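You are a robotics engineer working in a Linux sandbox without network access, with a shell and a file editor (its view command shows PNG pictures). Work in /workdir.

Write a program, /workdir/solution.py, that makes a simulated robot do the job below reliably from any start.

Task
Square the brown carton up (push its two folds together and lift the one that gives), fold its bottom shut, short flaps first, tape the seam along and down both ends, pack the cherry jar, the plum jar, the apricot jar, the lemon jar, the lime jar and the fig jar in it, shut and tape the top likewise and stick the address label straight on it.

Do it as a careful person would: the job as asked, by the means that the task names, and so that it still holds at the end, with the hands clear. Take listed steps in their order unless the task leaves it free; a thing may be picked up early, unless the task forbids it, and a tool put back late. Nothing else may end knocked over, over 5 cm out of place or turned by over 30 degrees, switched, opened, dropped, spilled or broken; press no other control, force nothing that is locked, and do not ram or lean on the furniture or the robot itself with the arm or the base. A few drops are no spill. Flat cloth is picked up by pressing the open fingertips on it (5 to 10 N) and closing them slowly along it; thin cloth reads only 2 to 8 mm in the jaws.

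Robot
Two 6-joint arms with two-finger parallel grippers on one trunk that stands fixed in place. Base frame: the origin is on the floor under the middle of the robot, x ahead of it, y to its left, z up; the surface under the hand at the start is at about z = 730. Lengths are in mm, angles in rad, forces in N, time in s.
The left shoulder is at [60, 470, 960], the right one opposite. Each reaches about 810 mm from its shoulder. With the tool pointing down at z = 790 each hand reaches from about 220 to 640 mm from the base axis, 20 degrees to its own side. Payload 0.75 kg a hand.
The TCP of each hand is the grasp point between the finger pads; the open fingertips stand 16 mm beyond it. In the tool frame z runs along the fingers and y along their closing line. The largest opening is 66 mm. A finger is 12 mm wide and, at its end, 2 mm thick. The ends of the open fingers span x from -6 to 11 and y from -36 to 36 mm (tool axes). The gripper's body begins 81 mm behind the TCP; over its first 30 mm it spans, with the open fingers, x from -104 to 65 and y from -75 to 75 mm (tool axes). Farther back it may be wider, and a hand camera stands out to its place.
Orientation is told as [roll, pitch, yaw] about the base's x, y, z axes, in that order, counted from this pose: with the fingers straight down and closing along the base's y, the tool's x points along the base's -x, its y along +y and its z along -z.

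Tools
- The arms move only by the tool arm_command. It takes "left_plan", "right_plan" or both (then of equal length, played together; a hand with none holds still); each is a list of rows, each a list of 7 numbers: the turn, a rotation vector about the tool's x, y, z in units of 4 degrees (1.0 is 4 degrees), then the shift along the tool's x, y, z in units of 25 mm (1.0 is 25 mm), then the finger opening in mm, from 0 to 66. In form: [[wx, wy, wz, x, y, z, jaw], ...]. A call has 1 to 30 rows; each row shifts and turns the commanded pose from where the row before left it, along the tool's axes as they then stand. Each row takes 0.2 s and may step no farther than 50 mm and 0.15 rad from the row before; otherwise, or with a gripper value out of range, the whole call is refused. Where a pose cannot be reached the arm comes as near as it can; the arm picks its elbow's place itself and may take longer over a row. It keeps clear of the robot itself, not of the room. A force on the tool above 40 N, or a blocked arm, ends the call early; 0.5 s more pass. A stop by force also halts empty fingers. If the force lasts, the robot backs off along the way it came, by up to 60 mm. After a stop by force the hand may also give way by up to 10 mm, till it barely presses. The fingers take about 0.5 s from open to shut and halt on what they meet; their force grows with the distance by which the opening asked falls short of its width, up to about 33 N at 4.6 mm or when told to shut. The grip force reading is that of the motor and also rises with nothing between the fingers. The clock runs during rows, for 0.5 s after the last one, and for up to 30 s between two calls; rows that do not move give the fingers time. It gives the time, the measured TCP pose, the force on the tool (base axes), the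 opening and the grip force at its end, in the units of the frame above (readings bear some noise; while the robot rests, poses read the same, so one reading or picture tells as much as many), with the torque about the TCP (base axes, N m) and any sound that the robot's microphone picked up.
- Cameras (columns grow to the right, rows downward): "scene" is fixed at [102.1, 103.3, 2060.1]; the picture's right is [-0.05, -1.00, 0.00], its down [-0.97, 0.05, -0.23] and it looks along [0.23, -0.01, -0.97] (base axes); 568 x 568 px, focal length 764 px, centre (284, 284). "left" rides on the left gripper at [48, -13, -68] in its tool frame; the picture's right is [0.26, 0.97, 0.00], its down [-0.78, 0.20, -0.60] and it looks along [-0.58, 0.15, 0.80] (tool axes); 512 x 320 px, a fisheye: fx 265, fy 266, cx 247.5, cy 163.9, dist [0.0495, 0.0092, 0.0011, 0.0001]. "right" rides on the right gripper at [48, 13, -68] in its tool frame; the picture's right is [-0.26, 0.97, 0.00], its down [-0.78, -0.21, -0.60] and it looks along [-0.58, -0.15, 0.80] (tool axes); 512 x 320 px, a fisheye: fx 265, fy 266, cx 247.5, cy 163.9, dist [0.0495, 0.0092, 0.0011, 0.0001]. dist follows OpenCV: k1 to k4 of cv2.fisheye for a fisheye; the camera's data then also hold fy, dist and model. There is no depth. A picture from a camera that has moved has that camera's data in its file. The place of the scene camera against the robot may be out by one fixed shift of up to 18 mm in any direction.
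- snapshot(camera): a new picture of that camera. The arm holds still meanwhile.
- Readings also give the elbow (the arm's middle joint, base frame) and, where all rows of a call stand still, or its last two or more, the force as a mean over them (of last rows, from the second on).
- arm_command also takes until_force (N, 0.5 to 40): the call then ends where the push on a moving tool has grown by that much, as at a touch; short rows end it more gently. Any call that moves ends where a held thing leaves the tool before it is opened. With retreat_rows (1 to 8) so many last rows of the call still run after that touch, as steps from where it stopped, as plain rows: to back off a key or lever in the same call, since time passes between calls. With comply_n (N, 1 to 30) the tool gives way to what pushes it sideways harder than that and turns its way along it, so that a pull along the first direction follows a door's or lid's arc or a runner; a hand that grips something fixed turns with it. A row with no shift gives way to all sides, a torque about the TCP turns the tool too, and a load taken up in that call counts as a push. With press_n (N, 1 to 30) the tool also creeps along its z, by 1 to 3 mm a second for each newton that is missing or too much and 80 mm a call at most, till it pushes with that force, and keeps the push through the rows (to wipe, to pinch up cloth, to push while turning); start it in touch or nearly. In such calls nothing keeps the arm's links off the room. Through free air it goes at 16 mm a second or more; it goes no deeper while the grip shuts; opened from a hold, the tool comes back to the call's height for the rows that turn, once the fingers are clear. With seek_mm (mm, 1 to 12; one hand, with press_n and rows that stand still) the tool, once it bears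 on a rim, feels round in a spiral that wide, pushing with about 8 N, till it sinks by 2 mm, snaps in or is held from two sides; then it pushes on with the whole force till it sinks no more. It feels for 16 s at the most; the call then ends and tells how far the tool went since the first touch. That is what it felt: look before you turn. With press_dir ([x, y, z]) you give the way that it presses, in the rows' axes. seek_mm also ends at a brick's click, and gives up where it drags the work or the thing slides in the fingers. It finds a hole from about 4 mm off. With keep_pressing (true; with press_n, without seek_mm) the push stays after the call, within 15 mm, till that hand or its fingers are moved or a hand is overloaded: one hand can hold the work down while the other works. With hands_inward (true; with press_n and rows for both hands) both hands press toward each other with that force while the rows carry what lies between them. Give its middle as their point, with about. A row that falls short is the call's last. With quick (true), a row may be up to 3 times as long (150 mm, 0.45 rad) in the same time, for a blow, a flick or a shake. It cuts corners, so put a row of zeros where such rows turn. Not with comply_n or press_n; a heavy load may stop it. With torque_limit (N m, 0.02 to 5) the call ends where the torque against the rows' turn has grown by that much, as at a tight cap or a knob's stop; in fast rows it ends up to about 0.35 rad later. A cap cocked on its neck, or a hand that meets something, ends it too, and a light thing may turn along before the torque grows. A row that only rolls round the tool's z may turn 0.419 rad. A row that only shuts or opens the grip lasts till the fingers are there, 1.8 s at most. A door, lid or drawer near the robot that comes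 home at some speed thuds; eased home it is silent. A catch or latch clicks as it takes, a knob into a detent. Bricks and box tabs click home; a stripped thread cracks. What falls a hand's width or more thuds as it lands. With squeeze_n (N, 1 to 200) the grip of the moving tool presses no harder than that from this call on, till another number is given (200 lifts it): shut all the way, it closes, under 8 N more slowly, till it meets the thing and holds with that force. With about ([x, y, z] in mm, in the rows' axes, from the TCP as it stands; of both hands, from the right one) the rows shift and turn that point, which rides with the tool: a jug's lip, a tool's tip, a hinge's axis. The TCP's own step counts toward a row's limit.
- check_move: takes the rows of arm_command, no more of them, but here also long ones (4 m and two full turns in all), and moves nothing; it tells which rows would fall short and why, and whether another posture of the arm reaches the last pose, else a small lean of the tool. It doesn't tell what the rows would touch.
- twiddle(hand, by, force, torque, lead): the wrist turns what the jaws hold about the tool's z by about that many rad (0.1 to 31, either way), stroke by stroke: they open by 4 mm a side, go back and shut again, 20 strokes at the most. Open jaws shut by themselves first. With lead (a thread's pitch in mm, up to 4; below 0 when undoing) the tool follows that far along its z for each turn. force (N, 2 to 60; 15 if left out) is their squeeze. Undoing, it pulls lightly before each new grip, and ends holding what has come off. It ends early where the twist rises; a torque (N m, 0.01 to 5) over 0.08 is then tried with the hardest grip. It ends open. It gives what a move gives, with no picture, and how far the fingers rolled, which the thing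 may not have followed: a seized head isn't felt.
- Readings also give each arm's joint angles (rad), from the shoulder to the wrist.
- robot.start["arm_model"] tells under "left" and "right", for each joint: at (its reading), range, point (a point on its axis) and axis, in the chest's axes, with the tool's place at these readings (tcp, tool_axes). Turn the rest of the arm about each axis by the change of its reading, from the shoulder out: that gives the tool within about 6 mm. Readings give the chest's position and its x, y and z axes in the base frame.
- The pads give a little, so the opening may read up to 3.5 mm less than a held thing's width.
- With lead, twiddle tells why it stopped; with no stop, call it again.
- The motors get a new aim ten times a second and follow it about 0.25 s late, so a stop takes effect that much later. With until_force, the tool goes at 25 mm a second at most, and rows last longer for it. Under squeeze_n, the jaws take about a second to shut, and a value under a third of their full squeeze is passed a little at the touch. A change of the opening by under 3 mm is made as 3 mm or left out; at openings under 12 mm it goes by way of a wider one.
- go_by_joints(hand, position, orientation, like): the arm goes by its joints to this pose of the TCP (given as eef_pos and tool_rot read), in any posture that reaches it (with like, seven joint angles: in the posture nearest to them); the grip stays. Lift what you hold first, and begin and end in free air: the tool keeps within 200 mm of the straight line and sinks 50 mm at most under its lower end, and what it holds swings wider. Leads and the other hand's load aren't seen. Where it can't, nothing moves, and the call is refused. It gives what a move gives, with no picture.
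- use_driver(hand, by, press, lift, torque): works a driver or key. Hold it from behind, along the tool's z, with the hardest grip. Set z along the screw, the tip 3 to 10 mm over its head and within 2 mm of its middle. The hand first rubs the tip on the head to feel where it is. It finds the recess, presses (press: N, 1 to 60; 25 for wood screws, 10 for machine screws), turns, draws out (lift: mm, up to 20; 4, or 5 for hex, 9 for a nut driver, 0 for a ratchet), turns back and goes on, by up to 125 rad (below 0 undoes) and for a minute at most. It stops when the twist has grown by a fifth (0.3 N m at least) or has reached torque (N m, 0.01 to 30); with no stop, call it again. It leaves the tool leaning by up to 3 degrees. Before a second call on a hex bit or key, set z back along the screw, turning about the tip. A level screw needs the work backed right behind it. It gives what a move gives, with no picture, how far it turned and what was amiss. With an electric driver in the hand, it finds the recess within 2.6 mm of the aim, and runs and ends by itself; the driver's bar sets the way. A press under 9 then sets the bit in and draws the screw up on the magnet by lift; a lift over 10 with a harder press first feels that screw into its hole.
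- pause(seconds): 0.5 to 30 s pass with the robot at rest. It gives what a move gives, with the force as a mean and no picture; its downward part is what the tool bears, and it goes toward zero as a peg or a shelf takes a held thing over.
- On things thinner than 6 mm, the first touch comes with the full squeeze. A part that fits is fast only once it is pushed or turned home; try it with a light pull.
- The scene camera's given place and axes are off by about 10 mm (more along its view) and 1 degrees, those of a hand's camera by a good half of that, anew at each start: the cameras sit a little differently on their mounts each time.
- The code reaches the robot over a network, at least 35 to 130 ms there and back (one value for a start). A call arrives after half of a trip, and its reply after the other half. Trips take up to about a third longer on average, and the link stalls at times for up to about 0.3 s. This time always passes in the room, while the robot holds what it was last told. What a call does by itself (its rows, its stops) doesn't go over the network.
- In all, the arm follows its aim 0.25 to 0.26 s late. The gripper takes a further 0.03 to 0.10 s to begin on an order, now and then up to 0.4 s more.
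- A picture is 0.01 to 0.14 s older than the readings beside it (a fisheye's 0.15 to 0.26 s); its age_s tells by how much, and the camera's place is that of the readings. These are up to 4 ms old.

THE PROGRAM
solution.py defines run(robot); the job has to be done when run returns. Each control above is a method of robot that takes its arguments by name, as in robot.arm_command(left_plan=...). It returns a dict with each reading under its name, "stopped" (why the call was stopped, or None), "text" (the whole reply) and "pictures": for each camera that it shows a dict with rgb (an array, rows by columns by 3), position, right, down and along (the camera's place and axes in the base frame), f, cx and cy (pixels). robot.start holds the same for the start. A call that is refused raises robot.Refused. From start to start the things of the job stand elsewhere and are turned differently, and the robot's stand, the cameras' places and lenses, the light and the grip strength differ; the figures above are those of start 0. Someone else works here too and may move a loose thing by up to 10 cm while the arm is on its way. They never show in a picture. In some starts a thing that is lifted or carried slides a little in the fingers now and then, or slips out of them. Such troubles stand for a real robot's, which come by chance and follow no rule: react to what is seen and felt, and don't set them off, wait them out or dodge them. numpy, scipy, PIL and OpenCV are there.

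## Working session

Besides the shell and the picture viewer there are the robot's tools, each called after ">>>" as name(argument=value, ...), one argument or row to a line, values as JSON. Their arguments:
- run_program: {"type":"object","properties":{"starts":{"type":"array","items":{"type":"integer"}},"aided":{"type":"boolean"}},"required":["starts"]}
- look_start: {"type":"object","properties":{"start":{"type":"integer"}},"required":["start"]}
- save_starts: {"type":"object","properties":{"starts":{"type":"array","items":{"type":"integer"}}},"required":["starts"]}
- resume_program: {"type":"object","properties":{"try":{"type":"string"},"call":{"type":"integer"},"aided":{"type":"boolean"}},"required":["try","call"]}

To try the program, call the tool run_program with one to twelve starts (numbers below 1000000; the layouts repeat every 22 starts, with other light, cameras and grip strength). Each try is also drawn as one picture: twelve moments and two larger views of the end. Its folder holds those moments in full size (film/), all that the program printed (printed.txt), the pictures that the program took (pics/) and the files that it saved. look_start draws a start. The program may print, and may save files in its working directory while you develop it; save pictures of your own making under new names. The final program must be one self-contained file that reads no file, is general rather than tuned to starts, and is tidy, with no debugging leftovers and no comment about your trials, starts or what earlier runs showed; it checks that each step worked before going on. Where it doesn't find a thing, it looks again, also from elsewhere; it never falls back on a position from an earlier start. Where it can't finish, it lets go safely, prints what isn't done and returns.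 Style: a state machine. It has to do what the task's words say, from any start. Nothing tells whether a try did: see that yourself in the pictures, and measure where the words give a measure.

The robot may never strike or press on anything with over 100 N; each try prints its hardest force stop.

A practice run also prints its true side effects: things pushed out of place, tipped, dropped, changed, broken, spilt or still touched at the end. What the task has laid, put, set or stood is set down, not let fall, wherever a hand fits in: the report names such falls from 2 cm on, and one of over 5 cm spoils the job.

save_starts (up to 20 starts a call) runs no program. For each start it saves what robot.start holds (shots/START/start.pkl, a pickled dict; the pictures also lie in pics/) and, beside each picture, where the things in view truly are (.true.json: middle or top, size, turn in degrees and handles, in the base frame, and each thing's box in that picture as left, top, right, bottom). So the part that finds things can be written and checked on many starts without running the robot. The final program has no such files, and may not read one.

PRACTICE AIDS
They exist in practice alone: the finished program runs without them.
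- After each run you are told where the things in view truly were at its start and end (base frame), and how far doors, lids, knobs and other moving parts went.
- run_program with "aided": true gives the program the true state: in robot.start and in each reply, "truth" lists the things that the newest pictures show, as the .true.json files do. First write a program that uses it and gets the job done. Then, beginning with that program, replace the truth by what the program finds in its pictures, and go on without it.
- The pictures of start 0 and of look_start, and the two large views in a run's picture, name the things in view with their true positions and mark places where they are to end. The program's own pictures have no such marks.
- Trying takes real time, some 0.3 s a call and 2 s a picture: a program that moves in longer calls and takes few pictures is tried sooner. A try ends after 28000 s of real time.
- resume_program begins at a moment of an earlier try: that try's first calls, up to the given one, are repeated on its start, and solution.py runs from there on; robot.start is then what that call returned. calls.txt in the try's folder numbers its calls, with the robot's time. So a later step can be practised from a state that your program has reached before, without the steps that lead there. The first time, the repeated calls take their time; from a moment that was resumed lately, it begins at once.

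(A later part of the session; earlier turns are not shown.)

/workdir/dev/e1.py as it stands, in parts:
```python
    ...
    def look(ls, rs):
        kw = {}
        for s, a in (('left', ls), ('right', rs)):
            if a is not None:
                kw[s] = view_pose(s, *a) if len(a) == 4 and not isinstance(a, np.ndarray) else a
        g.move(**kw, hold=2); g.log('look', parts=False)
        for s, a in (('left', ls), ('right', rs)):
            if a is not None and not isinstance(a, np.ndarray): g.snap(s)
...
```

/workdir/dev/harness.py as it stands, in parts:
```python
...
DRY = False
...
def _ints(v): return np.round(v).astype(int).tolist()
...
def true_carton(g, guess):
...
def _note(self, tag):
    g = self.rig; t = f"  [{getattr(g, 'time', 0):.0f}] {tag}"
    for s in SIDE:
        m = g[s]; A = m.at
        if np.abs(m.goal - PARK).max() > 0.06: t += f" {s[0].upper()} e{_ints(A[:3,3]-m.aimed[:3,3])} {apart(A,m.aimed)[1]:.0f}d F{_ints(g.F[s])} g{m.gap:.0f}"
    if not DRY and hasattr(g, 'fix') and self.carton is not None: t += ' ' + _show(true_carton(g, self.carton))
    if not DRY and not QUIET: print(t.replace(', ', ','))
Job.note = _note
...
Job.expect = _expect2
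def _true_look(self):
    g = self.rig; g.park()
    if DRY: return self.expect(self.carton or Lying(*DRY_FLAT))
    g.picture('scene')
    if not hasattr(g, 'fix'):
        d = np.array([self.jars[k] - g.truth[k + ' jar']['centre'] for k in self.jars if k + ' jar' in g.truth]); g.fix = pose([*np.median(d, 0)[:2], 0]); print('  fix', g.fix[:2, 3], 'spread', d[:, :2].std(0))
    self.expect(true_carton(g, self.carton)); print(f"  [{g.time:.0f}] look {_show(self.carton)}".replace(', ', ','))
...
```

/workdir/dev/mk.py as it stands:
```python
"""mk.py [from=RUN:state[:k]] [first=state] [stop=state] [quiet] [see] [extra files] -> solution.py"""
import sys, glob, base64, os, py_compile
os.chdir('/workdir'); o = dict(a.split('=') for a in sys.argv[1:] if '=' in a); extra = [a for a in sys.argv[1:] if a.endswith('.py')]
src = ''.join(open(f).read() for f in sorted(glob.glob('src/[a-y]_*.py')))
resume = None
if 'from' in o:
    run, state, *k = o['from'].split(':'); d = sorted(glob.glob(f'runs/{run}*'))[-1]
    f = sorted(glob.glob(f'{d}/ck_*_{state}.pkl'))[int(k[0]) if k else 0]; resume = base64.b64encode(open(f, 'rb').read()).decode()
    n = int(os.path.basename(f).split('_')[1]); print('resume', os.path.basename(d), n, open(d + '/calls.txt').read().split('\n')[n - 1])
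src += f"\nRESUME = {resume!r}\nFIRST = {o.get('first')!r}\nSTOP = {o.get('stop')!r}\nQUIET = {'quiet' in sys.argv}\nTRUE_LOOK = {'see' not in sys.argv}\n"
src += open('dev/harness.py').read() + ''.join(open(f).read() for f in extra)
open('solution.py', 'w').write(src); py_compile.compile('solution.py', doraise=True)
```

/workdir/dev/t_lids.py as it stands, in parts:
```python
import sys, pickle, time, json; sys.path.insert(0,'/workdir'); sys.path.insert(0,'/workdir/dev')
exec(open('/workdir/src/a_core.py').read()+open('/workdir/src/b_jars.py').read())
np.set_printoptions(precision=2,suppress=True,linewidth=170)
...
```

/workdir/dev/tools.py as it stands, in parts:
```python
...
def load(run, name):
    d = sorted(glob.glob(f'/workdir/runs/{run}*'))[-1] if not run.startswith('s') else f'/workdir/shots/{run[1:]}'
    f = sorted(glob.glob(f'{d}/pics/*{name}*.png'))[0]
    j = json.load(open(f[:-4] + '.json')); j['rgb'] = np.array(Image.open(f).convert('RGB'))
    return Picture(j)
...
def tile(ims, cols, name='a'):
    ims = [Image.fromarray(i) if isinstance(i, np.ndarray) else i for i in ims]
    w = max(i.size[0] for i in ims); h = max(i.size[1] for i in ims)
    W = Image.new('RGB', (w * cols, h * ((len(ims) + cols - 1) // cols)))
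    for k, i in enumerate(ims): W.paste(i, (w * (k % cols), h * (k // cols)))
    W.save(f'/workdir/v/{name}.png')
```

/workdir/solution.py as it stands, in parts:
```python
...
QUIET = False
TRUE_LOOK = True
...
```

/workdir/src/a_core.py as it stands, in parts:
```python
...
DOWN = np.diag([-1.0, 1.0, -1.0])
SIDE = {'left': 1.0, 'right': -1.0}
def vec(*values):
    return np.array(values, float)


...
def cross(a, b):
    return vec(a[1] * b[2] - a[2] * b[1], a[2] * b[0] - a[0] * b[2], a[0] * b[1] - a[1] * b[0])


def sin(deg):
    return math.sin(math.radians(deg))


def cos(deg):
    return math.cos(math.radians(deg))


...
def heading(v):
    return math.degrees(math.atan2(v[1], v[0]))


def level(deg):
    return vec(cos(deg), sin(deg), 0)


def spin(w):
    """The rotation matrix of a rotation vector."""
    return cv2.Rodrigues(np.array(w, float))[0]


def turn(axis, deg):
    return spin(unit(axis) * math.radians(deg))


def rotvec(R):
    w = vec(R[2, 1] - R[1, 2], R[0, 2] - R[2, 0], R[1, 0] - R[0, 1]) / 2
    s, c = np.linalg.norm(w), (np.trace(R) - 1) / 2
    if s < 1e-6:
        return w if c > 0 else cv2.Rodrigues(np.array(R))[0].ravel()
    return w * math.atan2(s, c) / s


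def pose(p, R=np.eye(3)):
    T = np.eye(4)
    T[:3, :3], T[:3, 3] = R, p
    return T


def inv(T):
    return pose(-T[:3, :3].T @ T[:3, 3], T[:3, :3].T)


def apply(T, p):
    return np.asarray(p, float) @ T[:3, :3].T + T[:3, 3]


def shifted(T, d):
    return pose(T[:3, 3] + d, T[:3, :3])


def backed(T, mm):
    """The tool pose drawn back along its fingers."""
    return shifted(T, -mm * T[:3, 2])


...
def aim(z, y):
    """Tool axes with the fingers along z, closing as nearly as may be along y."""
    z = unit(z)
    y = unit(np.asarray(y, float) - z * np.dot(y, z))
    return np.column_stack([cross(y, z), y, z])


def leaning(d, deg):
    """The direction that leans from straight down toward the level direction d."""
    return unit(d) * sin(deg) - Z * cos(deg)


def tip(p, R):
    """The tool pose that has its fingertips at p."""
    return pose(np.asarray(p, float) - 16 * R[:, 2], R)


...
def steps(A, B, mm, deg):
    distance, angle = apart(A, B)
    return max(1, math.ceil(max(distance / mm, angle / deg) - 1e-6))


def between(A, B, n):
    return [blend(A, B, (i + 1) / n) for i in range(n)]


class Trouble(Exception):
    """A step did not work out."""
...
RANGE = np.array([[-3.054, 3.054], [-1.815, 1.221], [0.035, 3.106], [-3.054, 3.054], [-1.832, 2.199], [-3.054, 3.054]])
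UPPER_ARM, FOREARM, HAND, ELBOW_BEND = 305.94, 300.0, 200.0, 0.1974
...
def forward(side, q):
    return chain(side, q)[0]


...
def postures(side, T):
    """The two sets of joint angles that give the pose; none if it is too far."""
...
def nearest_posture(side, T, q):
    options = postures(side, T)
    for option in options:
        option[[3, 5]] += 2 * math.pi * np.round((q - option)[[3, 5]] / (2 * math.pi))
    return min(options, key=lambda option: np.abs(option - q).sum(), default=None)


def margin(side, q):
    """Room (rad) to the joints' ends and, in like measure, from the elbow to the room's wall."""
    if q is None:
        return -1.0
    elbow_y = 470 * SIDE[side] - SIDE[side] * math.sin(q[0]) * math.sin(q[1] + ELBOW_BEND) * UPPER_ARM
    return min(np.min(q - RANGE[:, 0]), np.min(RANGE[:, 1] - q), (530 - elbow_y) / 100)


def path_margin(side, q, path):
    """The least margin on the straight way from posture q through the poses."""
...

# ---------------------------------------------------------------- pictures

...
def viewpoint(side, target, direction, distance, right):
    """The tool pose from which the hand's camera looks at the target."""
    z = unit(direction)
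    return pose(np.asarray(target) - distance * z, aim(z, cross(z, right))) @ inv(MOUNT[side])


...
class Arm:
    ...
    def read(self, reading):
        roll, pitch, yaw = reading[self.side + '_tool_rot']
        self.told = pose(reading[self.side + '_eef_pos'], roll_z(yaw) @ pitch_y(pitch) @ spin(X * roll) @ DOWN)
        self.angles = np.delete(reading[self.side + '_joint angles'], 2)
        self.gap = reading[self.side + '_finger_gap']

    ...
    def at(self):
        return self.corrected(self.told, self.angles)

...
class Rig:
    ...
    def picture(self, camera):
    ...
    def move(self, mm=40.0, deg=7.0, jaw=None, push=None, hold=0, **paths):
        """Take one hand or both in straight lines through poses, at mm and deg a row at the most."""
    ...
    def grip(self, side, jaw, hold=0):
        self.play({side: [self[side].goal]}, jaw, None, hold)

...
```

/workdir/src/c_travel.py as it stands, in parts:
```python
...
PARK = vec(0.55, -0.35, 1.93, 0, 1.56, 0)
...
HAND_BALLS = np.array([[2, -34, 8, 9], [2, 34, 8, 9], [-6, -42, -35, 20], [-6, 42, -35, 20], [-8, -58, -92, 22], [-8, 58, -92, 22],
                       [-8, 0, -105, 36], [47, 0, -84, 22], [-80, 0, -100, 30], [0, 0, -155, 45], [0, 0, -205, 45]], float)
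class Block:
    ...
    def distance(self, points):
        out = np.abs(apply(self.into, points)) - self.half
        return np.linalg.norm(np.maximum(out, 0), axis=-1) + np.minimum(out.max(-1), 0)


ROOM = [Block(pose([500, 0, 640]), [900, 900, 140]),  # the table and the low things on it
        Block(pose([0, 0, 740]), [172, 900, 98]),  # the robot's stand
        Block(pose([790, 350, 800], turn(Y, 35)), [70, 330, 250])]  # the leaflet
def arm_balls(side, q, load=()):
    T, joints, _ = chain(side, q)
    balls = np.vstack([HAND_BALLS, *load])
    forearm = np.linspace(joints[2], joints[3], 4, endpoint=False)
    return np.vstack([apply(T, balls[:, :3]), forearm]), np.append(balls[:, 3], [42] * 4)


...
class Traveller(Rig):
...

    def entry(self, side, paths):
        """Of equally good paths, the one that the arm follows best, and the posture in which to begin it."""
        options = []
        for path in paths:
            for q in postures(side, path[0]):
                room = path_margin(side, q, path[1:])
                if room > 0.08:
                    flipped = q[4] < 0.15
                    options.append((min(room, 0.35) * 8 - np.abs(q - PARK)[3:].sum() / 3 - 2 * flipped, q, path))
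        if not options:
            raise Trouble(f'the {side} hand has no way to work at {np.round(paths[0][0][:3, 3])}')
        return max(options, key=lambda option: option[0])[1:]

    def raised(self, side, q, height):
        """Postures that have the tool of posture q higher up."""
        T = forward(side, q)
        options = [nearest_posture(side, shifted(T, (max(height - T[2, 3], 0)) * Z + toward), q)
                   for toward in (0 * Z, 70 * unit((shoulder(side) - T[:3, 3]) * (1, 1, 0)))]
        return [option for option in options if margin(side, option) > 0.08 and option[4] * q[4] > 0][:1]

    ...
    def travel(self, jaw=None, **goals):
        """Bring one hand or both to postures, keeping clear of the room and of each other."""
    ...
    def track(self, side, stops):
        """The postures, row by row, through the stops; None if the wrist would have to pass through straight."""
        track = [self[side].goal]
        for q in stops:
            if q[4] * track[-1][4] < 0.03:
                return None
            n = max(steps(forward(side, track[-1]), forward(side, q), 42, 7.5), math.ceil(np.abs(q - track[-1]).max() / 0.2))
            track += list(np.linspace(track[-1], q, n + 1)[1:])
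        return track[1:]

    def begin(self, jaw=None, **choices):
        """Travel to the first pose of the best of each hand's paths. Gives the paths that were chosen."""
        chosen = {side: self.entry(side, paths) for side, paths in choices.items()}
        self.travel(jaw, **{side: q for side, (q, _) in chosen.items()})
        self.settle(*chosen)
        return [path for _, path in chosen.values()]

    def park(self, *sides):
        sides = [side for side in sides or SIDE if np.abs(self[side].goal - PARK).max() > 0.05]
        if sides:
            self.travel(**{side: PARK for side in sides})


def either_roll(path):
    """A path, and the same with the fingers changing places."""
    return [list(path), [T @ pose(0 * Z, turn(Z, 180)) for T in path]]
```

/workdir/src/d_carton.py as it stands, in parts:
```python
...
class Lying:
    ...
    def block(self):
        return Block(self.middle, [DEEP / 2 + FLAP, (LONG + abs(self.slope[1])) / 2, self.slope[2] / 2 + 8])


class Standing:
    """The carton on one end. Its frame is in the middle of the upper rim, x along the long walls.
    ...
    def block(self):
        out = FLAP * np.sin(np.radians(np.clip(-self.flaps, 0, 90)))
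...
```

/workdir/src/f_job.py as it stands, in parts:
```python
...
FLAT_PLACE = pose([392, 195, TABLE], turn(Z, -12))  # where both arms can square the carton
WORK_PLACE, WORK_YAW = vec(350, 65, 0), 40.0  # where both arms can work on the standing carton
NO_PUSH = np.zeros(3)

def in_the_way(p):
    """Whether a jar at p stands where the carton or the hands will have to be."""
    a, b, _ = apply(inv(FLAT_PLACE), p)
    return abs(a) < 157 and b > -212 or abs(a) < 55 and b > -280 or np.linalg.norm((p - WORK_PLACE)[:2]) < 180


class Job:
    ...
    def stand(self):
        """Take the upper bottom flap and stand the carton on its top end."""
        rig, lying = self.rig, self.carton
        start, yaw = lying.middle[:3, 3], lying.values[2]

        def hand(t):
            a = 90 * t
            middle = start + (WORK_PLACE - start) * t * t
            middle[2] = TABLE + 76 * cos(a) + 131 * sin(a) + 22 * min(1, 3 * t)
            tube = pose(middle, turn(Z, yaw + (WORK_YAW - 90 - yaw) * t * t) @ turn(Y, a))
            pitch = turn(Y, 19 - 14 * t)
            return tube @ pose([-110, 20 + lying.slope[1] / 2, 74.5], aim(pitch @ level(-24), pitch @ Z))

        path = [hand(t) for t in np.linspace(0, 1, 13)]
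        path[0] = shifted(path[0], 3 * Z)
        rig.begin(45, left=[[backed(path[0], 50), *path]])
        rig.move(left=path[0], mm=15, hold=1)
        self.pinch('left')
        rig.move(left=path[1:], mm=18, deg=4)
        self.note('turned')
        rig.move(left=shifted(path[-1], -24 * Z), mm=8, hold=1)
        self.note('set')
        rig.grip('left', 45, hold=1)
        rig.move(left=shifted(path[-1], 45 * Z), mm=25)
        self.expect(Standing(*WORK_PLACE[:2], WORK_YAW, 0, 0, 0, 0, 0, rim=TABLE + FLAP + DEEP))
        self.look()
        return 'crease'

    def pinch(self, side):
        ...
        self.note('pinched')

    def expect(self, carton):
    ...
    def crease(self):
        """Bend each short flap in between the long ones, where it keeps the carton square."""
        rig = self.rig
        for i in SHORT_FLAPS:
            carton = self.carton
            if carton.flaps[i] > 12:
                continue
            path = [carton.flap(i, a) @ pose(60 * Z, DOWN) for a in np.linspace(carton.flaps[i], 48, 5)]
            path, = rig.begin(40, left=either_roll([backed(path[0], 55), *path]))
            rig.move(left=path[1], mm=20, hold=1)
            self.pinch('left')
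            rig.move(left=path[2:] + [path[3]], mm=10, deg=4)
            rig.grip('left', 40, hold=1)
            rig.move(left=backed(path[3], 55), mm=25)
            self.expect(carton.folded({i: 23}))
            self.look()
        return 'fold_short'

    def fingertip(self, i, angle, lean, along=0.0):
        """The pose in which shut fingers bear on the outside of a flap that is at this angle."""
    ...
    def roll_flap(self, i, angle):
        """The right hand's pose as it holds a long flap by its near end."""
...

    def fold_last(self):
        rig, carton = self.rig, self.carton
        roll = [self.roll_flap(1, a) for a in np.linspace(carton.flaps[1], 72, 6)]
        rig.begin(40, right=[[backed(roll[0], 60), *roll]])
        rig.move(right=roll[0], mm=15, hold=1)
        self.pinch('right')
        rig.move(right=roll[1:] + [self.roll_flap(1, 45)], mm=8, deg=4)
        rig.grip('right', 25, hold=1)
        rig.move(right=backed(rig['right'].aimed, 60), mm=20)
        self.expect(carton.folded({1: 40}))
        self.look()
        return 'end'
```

```bash
cd /workdir; python3 - <<'E'
s=open('src/a_core.py').read()
a=s.index('def margin(side, q):'); b=s.index('# ---------------------------------------------------------------- pictures')
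s=s[:a]+'''def margin(side, q):
    """Room (rad) to the joints' ends and, in like measure, before the left elbow swings out to the room's wall."""
    if q is None:
        return -1.0
    outward = -math.sin(q[0]) * math.sin(q[1] + ELBOW_BEND) * UPPER_ARM if side == 'left' and q[0] > 0 else 0
    return min(np.min(q - RANGE[:, 0]), np.min(RANGE[:, 1] - q), (60 - outward) / 100)


'''+s[b:]
open('src/a_core.py','w').write(s)
s=open('src/c_travel.py').read()
a=s.index('    def entry(self'); b=s.index('    def raised(')
s=s[:a]+'''    def ease(self, side, q, path):
        """The least margin of the joints, and from the furniture, on the straight way from posture q through the poses."""
        worst = 0.35
        for A, B in zip(path[:1] + path, path):
            for T in between(A, B, steps(A, B, 40, 8)):
                last, q = q, nearest_posture(side, T, q)
                if q is None:
                    return -1.0
                points, radii = arm_balls(side, q, self.loads[side])
                room = min(np.min(block.distance(points) - radii) for block in ROOM[1:])
                worst = min(worst, margin(side, q - self[side].offset), 0.9 - np.abs(q - last).max(), 0.1 + room / 100)
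        return worst

    def entry(self, side, paths):
        """Of equally good paths, the one that the arm follows best, and the posture in which to begin it."""
        options = []
        for path in paths:
            for q in postures(side, path[0]):
                room = self.ease(side, q, path)
                if room > 0.04:
                    flipped = q[4] < 0.15
                    options.append((room * 8 - np.abs(q - PARK)[3:].sum() / 3 - 2 * flipped, q, path))
        if not options:
            raise Trouble(f'the {side} hand has no way to work at {np.round(paths[0][0][:3, 3])}')
        return max(options, key=lambda option: option[0])[1:]

'''+s[b:]
s=s.replace('''            n = max(steps(forward(side, track[-1]), forward(side, q), 42, 7.5), math.ceil(np.abs(q - track[-1]).max() / 0.2))
''','''            pace = 0.65 if len(self.loads[side]) else 1.0
            n = max(steps(forward(side, track[-1]), forward(side, q), 42 * pace, 7.5 * pace), math.ceil(np.abs(q - track[-1]).max() / 0.2))
''')
s=s.replace("balls = np.vstack([HAND_BALLS, *load])","balls = np.vstack([HAND_BALLS, *load])")
open('src/c_travel.py','w').write(s)

s=open('src/f_job.py').read()
s=s.replace('''WORK_PLACE, WORK_YAW = vec(350, 65, 0), 40.0  # where both arms can work on the standing carton
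''','''FOLD_PLACE = (350, 115, 46)  # x, y and yaw at which both arms can fold the flaps of the standing carton
TAPE_PLACE = (380, 70, 25)
''')
s=s.replace("np.linalg.norm((p - WORK_PLACE)[:2]) < 180","np.linalg.norm(p[:2] - TAPE_PLACE[:2]) < 165")
s=s.replace("start + (WORK_PLACE - start) * t * t","start + (FOLD_PLACE - start) * t * t").replace("(WORK_YAW - 90 - yaw)","(FOLD_PLACE[2] - 90 - yaw)")
s=s.replace("Standing(*WORK_PLACE[:2], WORK_YAW, 0,","Standing(*FOLD_PLACE, 0,")
s=s.replace("aim(pitch @ level(-24), pitch @ Z))","aim(pitch @ level(-8), pitch @ Z))").replace("[-110, 20 + lying.slope[1] / 2, 74.5]","[-110, lying.slope[1] / 2, 74.5]")
s=s.replace("path, = rig.begin(40, left=either","path, = rig.begin(40, left=either")
s=s.replace('''        rig.begin(45, left=[[backed(path[0], 50), *path]])
''','''        rig.begin(45, left=[[backed(path[0], 45), *path]])
''')
a=s.index('    def fold_last(self):')
s=s[:a]+'''    def fold_last(self):
        """Roll the other long flap in, and draw the carton by it to where it is taped."""
        rig, carton = self.rig, self.carton
        roll = [self.roll_flap(1, a) for a in (*np.linspace(carton.flaps[1], 72, 6), 45)]
        moved = Standing(*TAPE_PLACE, carton.skew, 85, 40, 85, carton.flaps[3], rim=carton.rim)
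        there = moved.T @ inv(carton.T) @ roll[-1]
        rig.begin(40, right=[[backed(roll[0], 60), *roll, there, backed(there, 60)]])
        rig.move(right=roll[0], mm=15, hold=1)
        self.pinch('right')
        rig.move(right=roll[1:], mm=8, deg=4)
        rig.move(right=there, mm=12, deg=3, hold=1)
        rig.grip('right', 25, hold=1)
        rig.move(right=backed(there, 60), mm=20)
        self.expect(moved)
        self.look()
        return 'fetch_gun'

    # ------------------------------------------------------------ taping

    def fetch_gun(self):
        rig = self.rig
        grasp = self.find_gun() @ GUN_GRASP
        rig.begin(56, left=[[shifted(grasp, 130 * Z), grasp]])
        grasp = self.find_gun(close=True) @ GUN_GRASP
        rig.move(left=[shifted(grasp, 50 * Z), grasp], mm=20, hold=1)
        self.pinch('left')
        self.gun_home = grasp
        rig.move(left=shifted(grasp, 190 * Z), mm=15, hold=1)
        self.feel_gun()
        return 'hold_shut'

    def bar(self, u, v, height):
        """The pose in which the right fingers lie across the top of the carton."""
        return self.carton.T @ tip([u, v, 8 + height], aim(leaning(Y, 62), X))

    def hold_shut(self):
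        rig = self.rig
        path = [self.bar(50, 38, 85), self.bar(50, 38, 55), self.bar(50, 24, 0)]
        rig.begin(30, right=[path])
        rig.move(right=path[1], mm=20)
        rig.move(right=path[2], mm=8, push=-10 * Z)
        rig.move(right=[path[2]] * 3, push=-22 * Z, hold=1)
        self.note('held')
        self.look(park=False)
        return 'tape'

    def roller(self, u, height, slant):
        """The left hand's pose when the gun's roller is over the seam and its handle rises by slant toward +x."""
        back = -vec(cos(slant), 0, sin(slant))
        return self.carton.T @ pose([u, 0, height], aim(Y, cross(Y, back))) @ inv(self.gun_grip)

    def tape(self):
        rig = self.rig
        up = [(-160, -52, 98), (-100, -52, 98), (-100, -8, 98), (-98, 0, 90), (-85, 0, 80), (-5, -2, 70)]
        over = [(90, -2, 48), (108, -4, 40), (116, -14, 30), (104, -30, 26), (100, -55, 25), (100, -55, 55)]
        away = [(150, -45, 50), (150, 70, 50)]
        rig.begin(left=[[self.roller(-165, 40, 98)] + [self.roller(*stage) for stage in up + over + away]])
        self.feel_gun()
        rig.move(left=self.roller(*up[0]), mm=20, hold=1)
        self.note('before')
        for stage in up[1:]:
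            rig.move(left=self.roller(*stage), mm=8, deg=3)
            self.note(str(stage))
        rig.move(right=self.bar(50, 24, 18), mm=10, push=NO_PUSH)
        rig.move(right=[self.bar(50, -50, 18), self.bar(0, -50, 18)], mm=20)
        rig.move(right=self.bar(0, -50, 0), mm=6, push=-22 * Z, hold=1)
        self.note('pinned')
        for stage in over:
            rig.move(left=self.roller(*stage), mm=8, deg=3)
            self.note(str(stage))
        rig.move(left=[self.roller(*stage) for stage in away], mm=15)
        rig.move(right=self.bar(0, -50, 70), mm=15, push=NO_PUSH)
        rig.park('right')
        self.look(park=False)
        return 'return_gun'

    def return_gun(self):
        rig, home = self.rig, self.gun_home
        rig.begin(left=[[shifted(home, 190 * Z), shifted(home, 150 * Z)]])
        rig.move(left=shifted(home, 2 * Z), mm=12, hold=1)
        self.note('down')
        rig.grip('left', 56, hold=1)
        rig.loads['left'] = ()
        rig.move(left=shifted(home, 110 * Z), mm=25)
        self.look()
        return 'end'
'''
open('src/f_job.py','w').write(s)
E
cat > src/e_gun.py <<'E'


# ---------------------------------------------------------------- the tape gun
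# Its frame is in the roller's middle: x away from the handle, y to the side of the roll, z along the roller.

GUN_GRASP = pose([-192, 32, -4], DOWN)
GUN_BALLS = np.array([[0, 0, 0, 28], [-20, 25, 0, 28], [-106, 58, 0, 58], [-200, 32, 0, 20], [-280, 32, 0, 20]], float)


def gun_load(grip):
    return np.column_stack([apply(grip, GUN_BALLS[:, :3]), GUN_BALLS[:, 3]])
E
cat >> dev/harness.py <<'E'
def true_gun(g, guess):
    t = g.truth.get('red tape gun')
    if not t: return None
    c = np.array(t['centre']); h = np.array(t['handles'][0]); yaw = math.radians(t['yaw'])
    def res(w):
        R = guess @ spin(w)
        return [*(R @ vec(-93.4, -18.3, 0) - (h - c)), 100 * (math.acos(np.clip(R[2, 2], -1, 1)) - math.radians(t['tilt'])), 100 * (R[1, 0] * math.cos(yaw) - R[0, 0] * math.sin(yaw)), *(w * 0.5)]
    R = guess @ spin(least_squares(res, np.full(3, 1e-3)).x)
    return g.fix @ pose(c + R @ vec(141.5, -50.5, 0), R)
def _find_gun(self, close=False):
    g = self.rig
    if DRY: return pose([550, 459, 755])
    if not close:
        g.travel(left=nearest_posture('left', viewpoint('left', [420, 520, 750], [0.3, 0.1, -1], 300, -Y), PARK)); g.picture('scene')
    g.picture('left'); G = true_gun(g, np.eye(3)); print('  gun', _ints(G[:3, 3]), round(heading(G[:3, 0]))); return G
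def _feel_gun(self):
    g = self.rig; A = g['left'].at
    if DRY: H = pose(0 * Z, turn(Y, 22)) @ inv(GUN_GRASP)
    else:
        g.picture('left'); H = inv(A) @ true_gun(g, A[:3, :3] @ getattr(self, 'gun_grip', inv(GUN_GRASP))[:3, :3]); print('  grip', _ints(H[:3, 3]), _ints(np.degrees(rotvec(H[:3, :3] @ DOWN))))
    self.gun_grip = H; g.loads['left'] = gun_load(H)
if not hasattr(Job, 'find_gun') or TRUE_LOOK: Job.find_gun = _find_gun; Job.feel_gun = _feel_gun
E
python3 - <<'E'
s=open('/workdir/dev/harness.py').read()
s=s.replace('''def _true_look(self):
    g = self.rig; g.park()
''','''def _true_look(self, park=True):
    g = self.rig
    if park: g.park()
''')
s=s.replace('''    if not DRY and not QUIET: print''','''    if not DRY and len(g.loads['left']) and 'red tape gun' in g.truth and hasattr(self, 'gun_grip'):
        B = inv(true_carton(g, self.carton).T) @ true_gun(g, g['left'].at[:3, :3] @ self.gun_grip[:3, :3]); t += f" roller{_ints(B[:3, 3])} h{math.degrees(math.atan2(-B[2, 0], -B[0, 0])):.0f} ax{_ints(57 * B[[0, 2], 2])}"
    if not DRY and not QUIET: print''')
open('/workdir/dev/harness.py','w').write(s)
E
python3 dev/mk.py && timeout 300 python3 dev/dry.py 0
```

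```text
survey @0
   by joints left
   by joints right
slide @24
slide @29
square @29
stand @39
TROUBLE the left hand cannot reach [ 402.   61. 1038.] [931, 378]
survey       left=0.32 room=104 right=0.40 arms=63 t=30
slide        left=0.36 room=38 arms=428 t=39
square       left=0.36 room=-2 right=0.28 arms=142 t=66
stand        left=0.35 room=-1 arms=249 t=82
cpu 1.7
```

```bash
cd /workdir; python3 - <<'E'
s=open('src/f_job.py').read()
s=s.replace("        rig.move(left=shifted(path[-1], 45 * Z), mm=25)\n","        rig.move(left=shifted(path[-1], 25 * Z) @ pose(0 * Z, turn(X, 18)), mm=20)\n")
s=s.replace("pitch = turn(Y, 19 - 14 * t)","pitch = turn(Y, 19 - 17 * t)").replace("[-110, lying.slope[1] / 2, 74.5]","[-113, lying.slope[1] / 2, 74.5]")
open('src/f_job.py','w').write(s)
E
python3 dev/mk.py && timeout 300 python3 dev/dry.py 0
```

```text
survey @0
   by joints left
   by joints right
slide @24
slide @29
square @29
stand @39
TROUBLE the left hand cannot reach [ 402.   61. 1005.] [931, 378]
survey       left=0.32 room=104 right=0.40 arms=63 t=30
slide        left=0.36 room=38 arms=428 t=39
square       left=0.36 room=-2 right=0.28 arms=142 t=66
stand        left=0.37 room=-1 arms=252 t=82
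cpu 1.6
```

```bash
cd /workdir; sed -i 's/turn(X, 18)), mm=20)/turn(X, -18)), mm=20)/; s/shifted(path\[-1\], 25 \* Z) @/shifted(path[-1], 30 * Z) @/' src/f_job.py; python3 dev/mk.py && timeout 300 python3 dev/dry.py 0
```

```text
survey @0
   by joints left
   by joints right
slide @24
slide @29
square @29
stand @39
crease @47
fold_short @61
fold_long @66
fold_last @79
TROUBLE the right hand has no way to work at [196.  65. 998.] [1016, 744, 684]
survey       left=0.32 room=104 right=0.40 arms=63 t=30
slide        left=0.36 room=38 arms=428 t=39
square       left=0.36 room=-2 right=0.28 arms=142 t=66
stand        left=0.36 room=-1 arms=252 t=87
crease       left=0.36 room=168 arms=221 t=114
fold_short   left=0.36 room=83 right=0.60 arms=64 t=130
fold_long    right=0.60 room=42 arms=121 t=169 left=0.36
cpu 2.9
```

```bash
cd /workdir; cat > dev/s2.py <<'E'
import glob,pickle
exec(''.join(open(f).read() for f in sorted(glob.glob('/workdir/src/[a-y]_*.py'))))
np.set_printoptions(precision=2, suppress=True, linewidth=170)
class R: start=pickle.load(open('/workdir/shots/0/start.pkl','rb'))
J=Job(R); g=J.rig
def ev(side,path):
    return round(max([g.ease(side,q,list(path)) for q in postures(side,path[0]) if q[4]>0.15]+[-9]),2)
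def both(side,path): return [ev(side,p) for p in either_roll(path)]
if __name__=='__main__':
  H=pose(0*Z,turn(Y,22))@inv(GUN_GRASP); J.gun_grip=H
  for rim in (917,845):
    for pl in [(350,115,46),(370,115,46),(370,90,40),(380,70,25),(390,70,35),(400,90,30)]:
        J.carton=c=Standing(*pl,0,0,0,0,0,rim=rim); g.loads['left']=()
        out={}
        for i in (3,1):
            p=[J.roll_flap(i,a) for a in (0,25,50,72,45)]; out[f'roll{i}']=both('right',[backed(p[0],60)]+p+[backed(p[-1],60)])
        sweep = [(a, 45) for a in np.linspace(-10, 70, 3)] + [(90, 42), (155, 30)]
        out['short']=[ev(s,[J.fingertip(i,*x) for x in sweep]) for s,i in zip(SIDE,(0,2))]
        out['bar']=ev('right',[J.bar(50,38,85),J.bar(50,24,0),J.bar(0,-50,0)])
        g.loads['left']=gun_load(H)
        out['tape']=[ev('left',[J.roller(*s) for s in p]) for p in ([(-165,40,98),(-160,-52,98),(-118,-52,98),(-105,12,80)],[(0,12,60),(118,-55,25),(118,-55,55),(150,70,50)])]
        print(rim,pl,out)
E
timeout 250 python3 dev/s2.py
```

```text
917 (350, 115, 46) {'roll3': [0.35, 0.35], 'roll1': [np.float64(-0.14), np.float64(-1.41)], 'short': [0.35, 0.35], 'bar': -9, 'tape': [0.35, 0.35]}
917 (370, 115, 46) {'roll3': [0.35, 0.35], 'roll1': [np.float64(-0.21), np.float64(-1.45)], 'short': [0.35, 0.35], 'bar': -9, 'tape': [0.35, 0.35]}
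917 (370, 90, 40) {'roll3': [0.35, 0.35], 'roll1': [np.float64(0.0), np.float64(-1.32)], 'short': [np.float64(0.31), 0.35], 'bar': -9, 'tape': [0.35, 0.35]}
917 (380, 70, 25) {'roll3': [0.35, 0.35], 'roll1': [0.35, np.float64(-0.99)], 'short': [-9, 0.35], 'bar': -9, 'tape': [np.float64(-0.44), np.float64(0.29)]}
917 (390, 70, 35) {'roll3': [0.35, 0.35], 'roll1': [np.float64(0.11), np.float64(-1.25)], 'short': [-9, 0.35], 'bar': -9, 'tape': [np.float64(0.21), 0.35]}
917 (400, 90, 30) {'roll3': [0.35, 0.35], 'roll1': [np.float64(0.32), np.float64(-1.11)], 'short': [-9, 0.35], 'bar': -9, 'tape': [np.float64(-0.55), np.float64(0.34)]}
845 (350, 115, 46) {'roll3': [np.float64(0.1), np.float64(0.1)], 'roll1': [np.float64(-0.14), np.float64(-1.4)], 'short': [0.35, 0.35], 'bar': -9, 'tape': [np.float64(0.07), 0.35]}
845 (370, 115, 46) {'roll3': [np.float64(0.11), np.float64(0.11)], 'roll1': [np.float64(-0.2), np.float64(-1.43)], 'short': [0.35, 0.35], 'bar': -9, 'tape': [np.float64(0.16), 0.35]}
845 (370, 90, 40) {'roll3': [np.float64(0.1), np.float64(0.1)], 'roll1': [np.float64(-0.05), np.float64(-1.34)], 'short': [0.35, 0.35], 'bar': -9, 'tape': [np.float64(0.08), 0.35]}
845 (380, 70, 25) {'roll3': [np.float64(0.1), np.float64(0.1)], 'roll1': [np.float64(-0.05), np.float64(-1.11)], 'short': [-9, 0.35], 'bar': -9, 'tape': [np.float64(-1.14), np.float64(0.16)]}
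845 (390, 70, 35) {'roll3': [np.float64(0.1), np.float64(0.1)], 'roll1': [np.float64(0.01), np.float64(-1.3)], 'short': [-9, 0.35], 'bar': -9, 'tape': [np.float64(0.11), np.float64(0.35)]}
845 (400, 90, 30) {'roll3': [np.float64(0.11), np.float64(0.11)], 'roll1': [np.float64(0.04), np.float64(-1.19)], 'short': [-9, 0.35], 'bar': -9, 'tape': [np.float64(-0.95), np.float64(0.22)]}
```

```bash
cd /workdir; cat > dev/s3.py <<'E'
exec(open('/workdir/dev/s2.py').read().split("if __name__")[0])
def show(side,path):
    for q in postures(side,path[0]):
        print('  --')
        for T in path:
            q=nearest_posture(side,T,q)
            if q is None: print('   none',T[:3,3]); break
            p,r=arm_balls(side,q,g.loads[side]); print('  ',q,round(margin(side,q),2),[round((b.distance(p)-r).min()) for b in ROOM[1:]])
if __name__=='__main__':
    J.carton=c=Standing(380,70,25,0,0,0,0,0,rim=917)
    show('right',[J.bar(50,38,85),J.bar(50,24,0),J.bar(0,-50,0)])
    J.gun_grip=H=pose(0*Z,turn(Y,22))@inv(GUN_GRASP);g.loads['left']=gun_load(H)
    show('left',[J.roller(*s) for s in [(-165,40,98),(-160,-52,98),(-118,-52,98),(-105,12,80),(0,12,60),(118,-55,25),(118,-55,55),(150,70,50)]])
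    J.carton=c=Standing(350,115,46,0,0,0,0,0,rim=917)
    p=[J.roll_flap(1,a) for a in (0,25,50,72,45)]; show('right',[backed(p[0],60)]+p+[backed(p[-1],60)])
E
timeout 250 python3 dev/s3.py
```

```text
  --
   [ 1.48 -0.07  1.79 -1.    0.44 -2.19] 0.87 [105, 451]
   [ 1.46  0.02  2.01 -1.72  0.36 -1.41] 1.09 [30, 395]
   [ 1.34 -0.01  2.06 -1.88  0.25 -1.31] 1.05 [60, 363]
   [ 1.04 -0.11  1.91 -2.35 -0.22 -0.65] 0.7 [117, 390]
   [ 0.51  0.13  1.69 -1.79 -0.79 -1.04] 1.04 [199, 312]
   [ 0.16  0.93  0.93 -1.66 -1.29 -0.67] 0.29 [257, 100]
   [ 0.28  0.51  1.38 -1.75 -1.03 -1.11] 0.71 [284, 186]
   [ 0.21  0.64  0.77 -1.94 -1.25 -0.55] 0.58 [302, 234]
  --
   [ 1.48 -0.07  1.79  2.15 -0.44  0.95] 0.91 [105, 451]
   [ 1.46  0.02  2.01  1.42 -0.36  1.73] 1.09 [30, 395]
   [ 1.34 -0.01  2.06  1.26 -0.25  1.84] 1.05 [60, 363]
   [ 1.04 -0.11  1.91  0.79  0.22  2.49] 0.56 [117, 390]
   [0.51 0.13 1.69 1.35 0.79 2.1 ] 0.95 [199, 312]
   [0.16 0.93 0.93 1.48 1.29 2.47] 0.29 [257, 100]
   [0.28 0.51 1.38 1.39 1.03 2.03] 0.71 [284, 186]
   [0.21 0.64 0.77 1.2  1.25 2.59] 0.47 [302, 234]
  --
   [ 1.54  0.29  1.79 -1.5   0.66 -1.28] 0.6 [100, 495]
   [ 1.46  0.45  1.63 -1.54  0.59 -1.3 ] 0.6 [75, 450]
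   [ 1.35  0.38  1.8  -2.09  0.38 -0.4 ] 0.6 [72, 427]
   [ 1.24  0.4   1.93 -2.94  0.49  0.77] 0.11 [66, 406]
   [ 1.18  0.49  1.98 -3.2   0.77  1.32] -0.14 [57, 393]
   [ 1.26  0.39  1.91 -2.82  0.44  0.58] 0.23 [67, 410]
   [ 1.29  0.21  2.13 -2.8   0.48  0.58] 0.26 [85, 441]
  --
   [ 1.54  0.29  1.79  1.64 -0.66  1.86] 0.6 [100, 495]
   [ 1.46  0.45  1.63  1.61 -0.59  1.84] 0.6 [75, 450]
   [ 1.35  0.38  1.8   1.05 -0.38  2.74] 0.31 [72, 427]
   [ 1.24  0.4   1.93  0.2  -0.49  3.91] -0.86 [66, 406]
   [ 1.18  0.49  1.98 -0.06 -0.77  4.46] -1.41 [57, 393]
   [ 1.26  0.39  1.91  0.32 -0.44  3.73] -0.67 [67, 410]
   [ 1.29  0.21  2.13  0.35 -0.48  3.72] -0.66 [85, 441]
```

```bash
cd /workdir; cat > dev/s4.py <<'E'
exec(open('/workdir/dev/s2.py').read().split("if __name__")[0])
def ev(side,path): return float(round(max([g.ease(side,q,list(path)) for q in postures(side,path[0])]+[-9]),2))
stages=[(-165,40,98),(-160,-52,98),(-118,-52,98),(-118,0,98),(-105,12,80),(0,12,70),(105,12,45),(118,-55,25),(118,-55,55),(150,70,50)]
for rim,places in ((917,[(330,80,25),(340,70,15),(350,60,25),(350,80,10),(330,90,10),(330,70,35),(320,100,20)]),(845,[(385,20,25),(385,40,15),(375,20,35),(380,-20,35),(380,-30,45),(390,0,10)])):
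    for pl in places:
        J.carton=c=Standing(*pl,0,0,0,0,0,rim=rim); g.loads['left']=(); out={}
        for i in (3,1):
            p=[J.roll_flap(i,a) for a in (0,25,50,70,45)]; out[f'roll{i}']=[ev('right',x) for x in either_roll([backed(p[0],60)]+p+[backed(p[-1],60)])]
        out['bar']=ev('right',[J.bar(50,38,70),J.bar(50,24,0),J.bar(0,-50,0)])
        out['tape']=[]
        for d in (0,8,16,24,32):
            J.gun_grip=H=pose(0*Z,turn(Y,d))@inv(GUN_GRASP);g.loads['left']=gun_load(H)
            out['tape'].append(ev('left',[J.roller(*s) for s in stages]))
        print(rim,pl,out)
E
timeout 280 python3 dev/s4.py
```

```text
917 (330, 80, 25) {'roll3': [0.35, 0.35], 'roll1': [0.35, 0.35], 'bar': 0.29, 'tape': [-1.44, -1.67, -1.86, -1.27, -1.1]}
917 (340, 70, 15) {'roll3': [0.35, 0.35], 'roll1': [0.35, 0.35], 'bar': 0.35, 'tape': [-1.57, -1.76, -1.92, -1.2, -1.0]}
917 (350, 60, 25) {'roll3': [0.35, 0.35], 'roll1': [0.35, 0.35], 'bar': 0.29, 'tape': [-1.46, -1.7, -0.03, -1.21, -1.03]}
917 (350, 80, 10) {'roll3': [0.25, 0.25], 'roll1': [0.27, 0.27], 'bar': 0.35, 'tape': [-1.64, -1.81, -1.0, -1.0, -1.0]}
917 (330, 90, 10) {'roll3': [0.21, 0.21], 'roll1': [0.19, 0.19], 'bar': 0.35, 'tape': [-1.6, -1.78, -1.92, -1.0, -1.0]}
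917 (330, 70, 35) {'roll3': [0.35, 0.35], 'roll1': [0.33, 0.35], 'bar': -9.0, 'tape': [-1.29, -1.57, -0.56, -1.34, -1.13]}
917 (320, 100, 20) {'roll3': [0.35, 0.35], 'roll1': [0.35, 0.35], 'bar': 0.32, 'tape': [-1.5, -1.7, -0.64, -1.27, -1.12]}
845 (385, 20, 25) {'roll3': [0.14, 0.14], 'roll1': [-0.04, 0.18], 'bar': 0.18, 'tape': [-1.35, -1.61, -1.83, 0.04, -1.0]}
845 (385, 40, 15) {'roll3': [0.06, 0.14], 'roll1': [-0.04, 0.14], 'bar': 0.26, 'tape': [-1.54, -1.75, -1.0, -1.0, -1.0]}
845 (375, 20, 35) {'roll3': [0.14, 0.14], 'roll1': [-0.04, 0.22], 'bar': 0.05, 'tape': [-1.09, -1.4, -1.68, 0.05, -1.23]}
845 (380, -20, 35) {'roll3': [0.14, 0.14], 'roll1': [-0.04, 0.23], 'bar': 0.18, 'tape': [-1.04, -1.39, -1.69, -0.46, -1.15]}
845 (380, -30, 45) {'roll3': [-0.03, 0.17], 'roll1': [-0.41, 0.35], 'bar': 0.04, 'tape': [-0.66, -1.06, -1.48, 0.2, -1.29]}
845 (390, 0, 10) {'roll3': [0.04, 0.14], 'roll1': [-0.04, 0.14], 'bar': 0.35, 'tape': [-1.0, -1.0, -1.0, -1.0, -1.0]}
```

```bash
cd /workdir; ls runs/035*/pics runs/038*/pics | grep png | tr '\n' ' '; python3 - <<'E'
import sys; sys.path.insert(0,'dev')
from tools import *
fs=sorted(glob.glob('runs/035*/pics/*left.png'))[-3:]+sorted(glob.glob('runs/038*/pics/*right.png'))[-2:]+sorted(glob.glob('runs/038*/pics/*scene.png'))[-2:-1]
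ims=[Image.open(f).convert('RGB') for f in fs]; ims[-1]=ims[-1].crop((120,130,440,330))
tile([i.resize((768,480),Image.LANCZOS).point(lambda v:255*(v/255)**0.7) for i in ims],2); print(fs)
E
```

```text
197_scene.png 205_left.png 210_left.png 213_scene.png 214_left.png 217_left.png 218_scene.png 223_scene.png 231_right.png 232_scene.png 238_right.png 239_scene.png ['runs/035_start0/pics/205_left.png', 'runs/035_start0/pics/210_left.png', 'runs/035_start0/pics/214_left.png', 'runs/038_start0/pics/231_right.png', 'runs/038_start0/pics/238_right.png', 'runs/038_start0/pics/232_scene.png']
```

View /workdir/v/a.png

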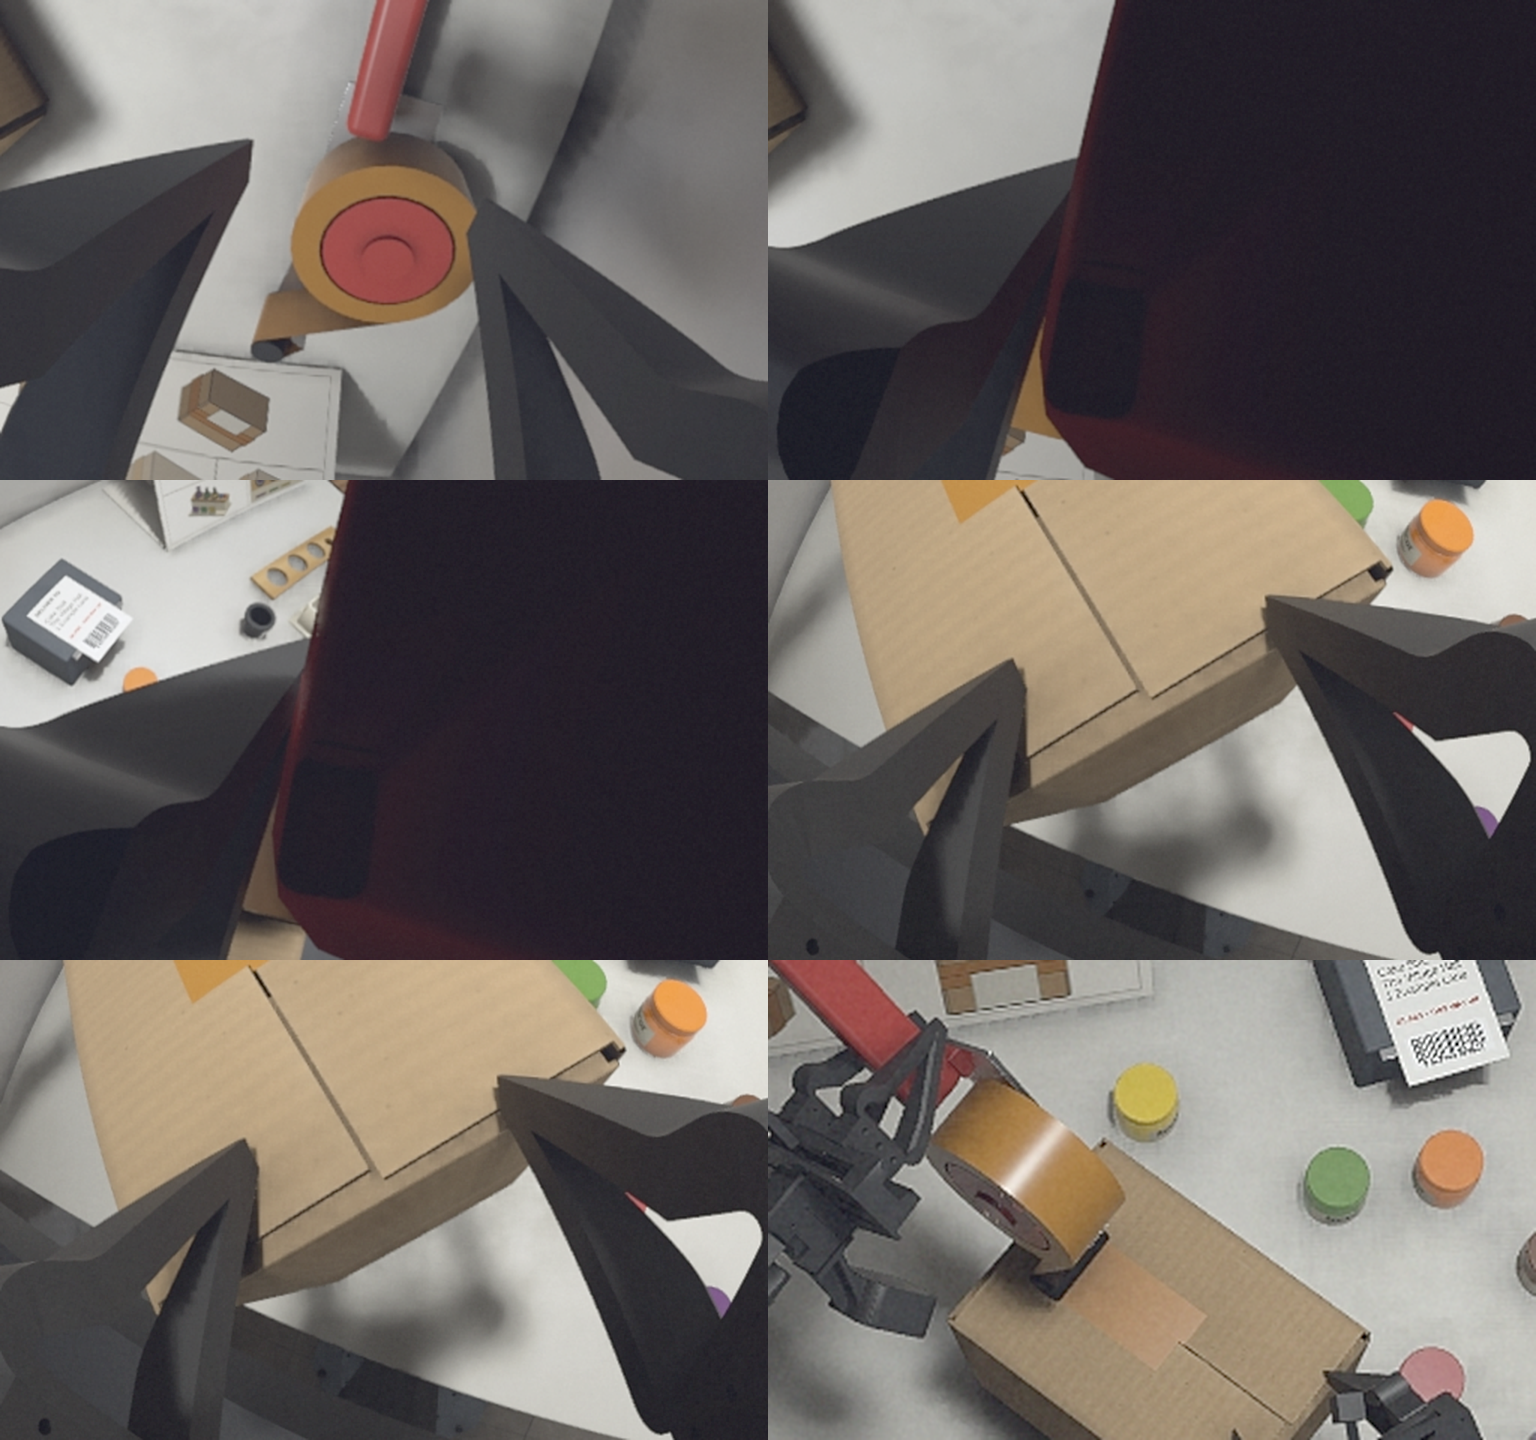

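```bash
cd /workdir; sed -i 's/GUN_GRASP = pose(\[-192, 32, -4\], DOWN)/GUN_GRASP = pose([-182, 32, -4], turn(X, 180))/' src/e_gun.py; sed -i 's/turn(Y,d))/turn(Y,-d))/; s/for d in (0,8,16,24,32)/for d in (0,10,15,20,25,30,35)/' dev/s4.py; sed -i 's/turn(Y, 22)) @ inv(GUN_GRASP)/turn(Y, -8)) @ inv(GUN_GRASP)/; s/rotvec(H\[:3, :3\] @ DOWN)/rotvec(H[:3, :3] @ GUN_GRASP[:3, :3])/' dev/harness.py; timeout 280 python3 dev/s4.py
```

```text
917 (330, 80, 25) {'roll3': [0.35, 0.35], 'roll1': [0.35, 0.35], 'bar': 0.29, 'tape': [0.12, 0.12, -0.18, -0.6, 0.12, 0.12, 0.12]}
917 (340, 70, 15) {'roll3': [0.35, 0.35], 'roll1': [0.35, 0.35], 'bar': 0.35, 'tape': [0.12, 0.12, 0.02, 0.12, -0.01, -1.0, -1.0]}
917 (350, 60, 25) {'roll3': [0.35, 0.35], 'roll1': [0.35, 0.35], 'bar': 0.29, 'tape': [0.25, 0.25, -0.21, -0.58, 0.23, 0.25, 0.25]}
917 (350, 80, 10) {'roll3': [0.25, 0.25], 'roll1': [0.27, 0.27], 'bar': 0.35, 'tape': [0.16, 0.16, -0.04, -1.0, -1.0, -1.0, -1.0]}
917 (330, 90, 10) {'roll3': [0.21, 0.21], 'roll1': [0.19, 0.19], 'bar': 0.35, 'tape': [0.09, 0.05, 0.04, -0.39, -1.0, -1.0, -1.0]}
917 (330, 70, 35) {'roll3': [0.35, 0.35], 'roll1': [0.33, 0.35], 'bar': -9.0, 'tape': [0.2, 0.2, -0.19, -0.36, 0.2, 0.2, 0.2]}
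917 (320, 100, 20) {'roll3': [0.35, 0.35], 'roll1': [0.35, 0.35], 'bar': 0.32, 'tape': [0.09, 0.09, -0.29, -0.55, 0.09, 0.09, 0.09]}
845 (385, 20, 25) {'roll3': [0.14, 0.14], 'roll1': [-0.04, 0.18], 'bar': 0.18, 'tape': [0.04, 0.04, 0.04, 0.04, 0.04, -0.03, -1.0]}
845 (385, 40, 15) {'roll3': [0.06, 0.14], 'roll1': [-0.04, 0.14], 'bar': 0.26, 'tape': [0.04, -0.02, -1.0, -1.0, -1.0, -1.0, -1.0]}
845 (375, 20, 35) {'roll3': [0.14, 0.14], 'roll1': [-0.04, 0.22], 'bar': 0.05, 'tape': [0.05, 0.05, 0.05, 0.05, 0.05, 0.05, 0.05]}
845 (380, -20, 35) {'roll3': [0.14, 0.14], 'roll1': [-0.04, 0.23], 'bar': 0.18, 'tape': [0.07, 0.07, 0.07, 0.06, -0.44, 0.07, 0.07]}
845 (380, -30, 45) {'roll3': [-0.03, 0.17], 'roll1': [-0.41, 0.35], 'bar': 0.04, 'tape': [0.2, 0.2, 0.2, 0.08, 0.2, 0.11, 0.2]}
845 (390, 0, 10) {'roll3': [0.04, 0.14], 'roll1': [-0.04, 0.14], 'bar': 0.35, 'tape': [-1.0, -1.0, -1.0, -1.0, -1.0, -1.0, -1.0]}
```

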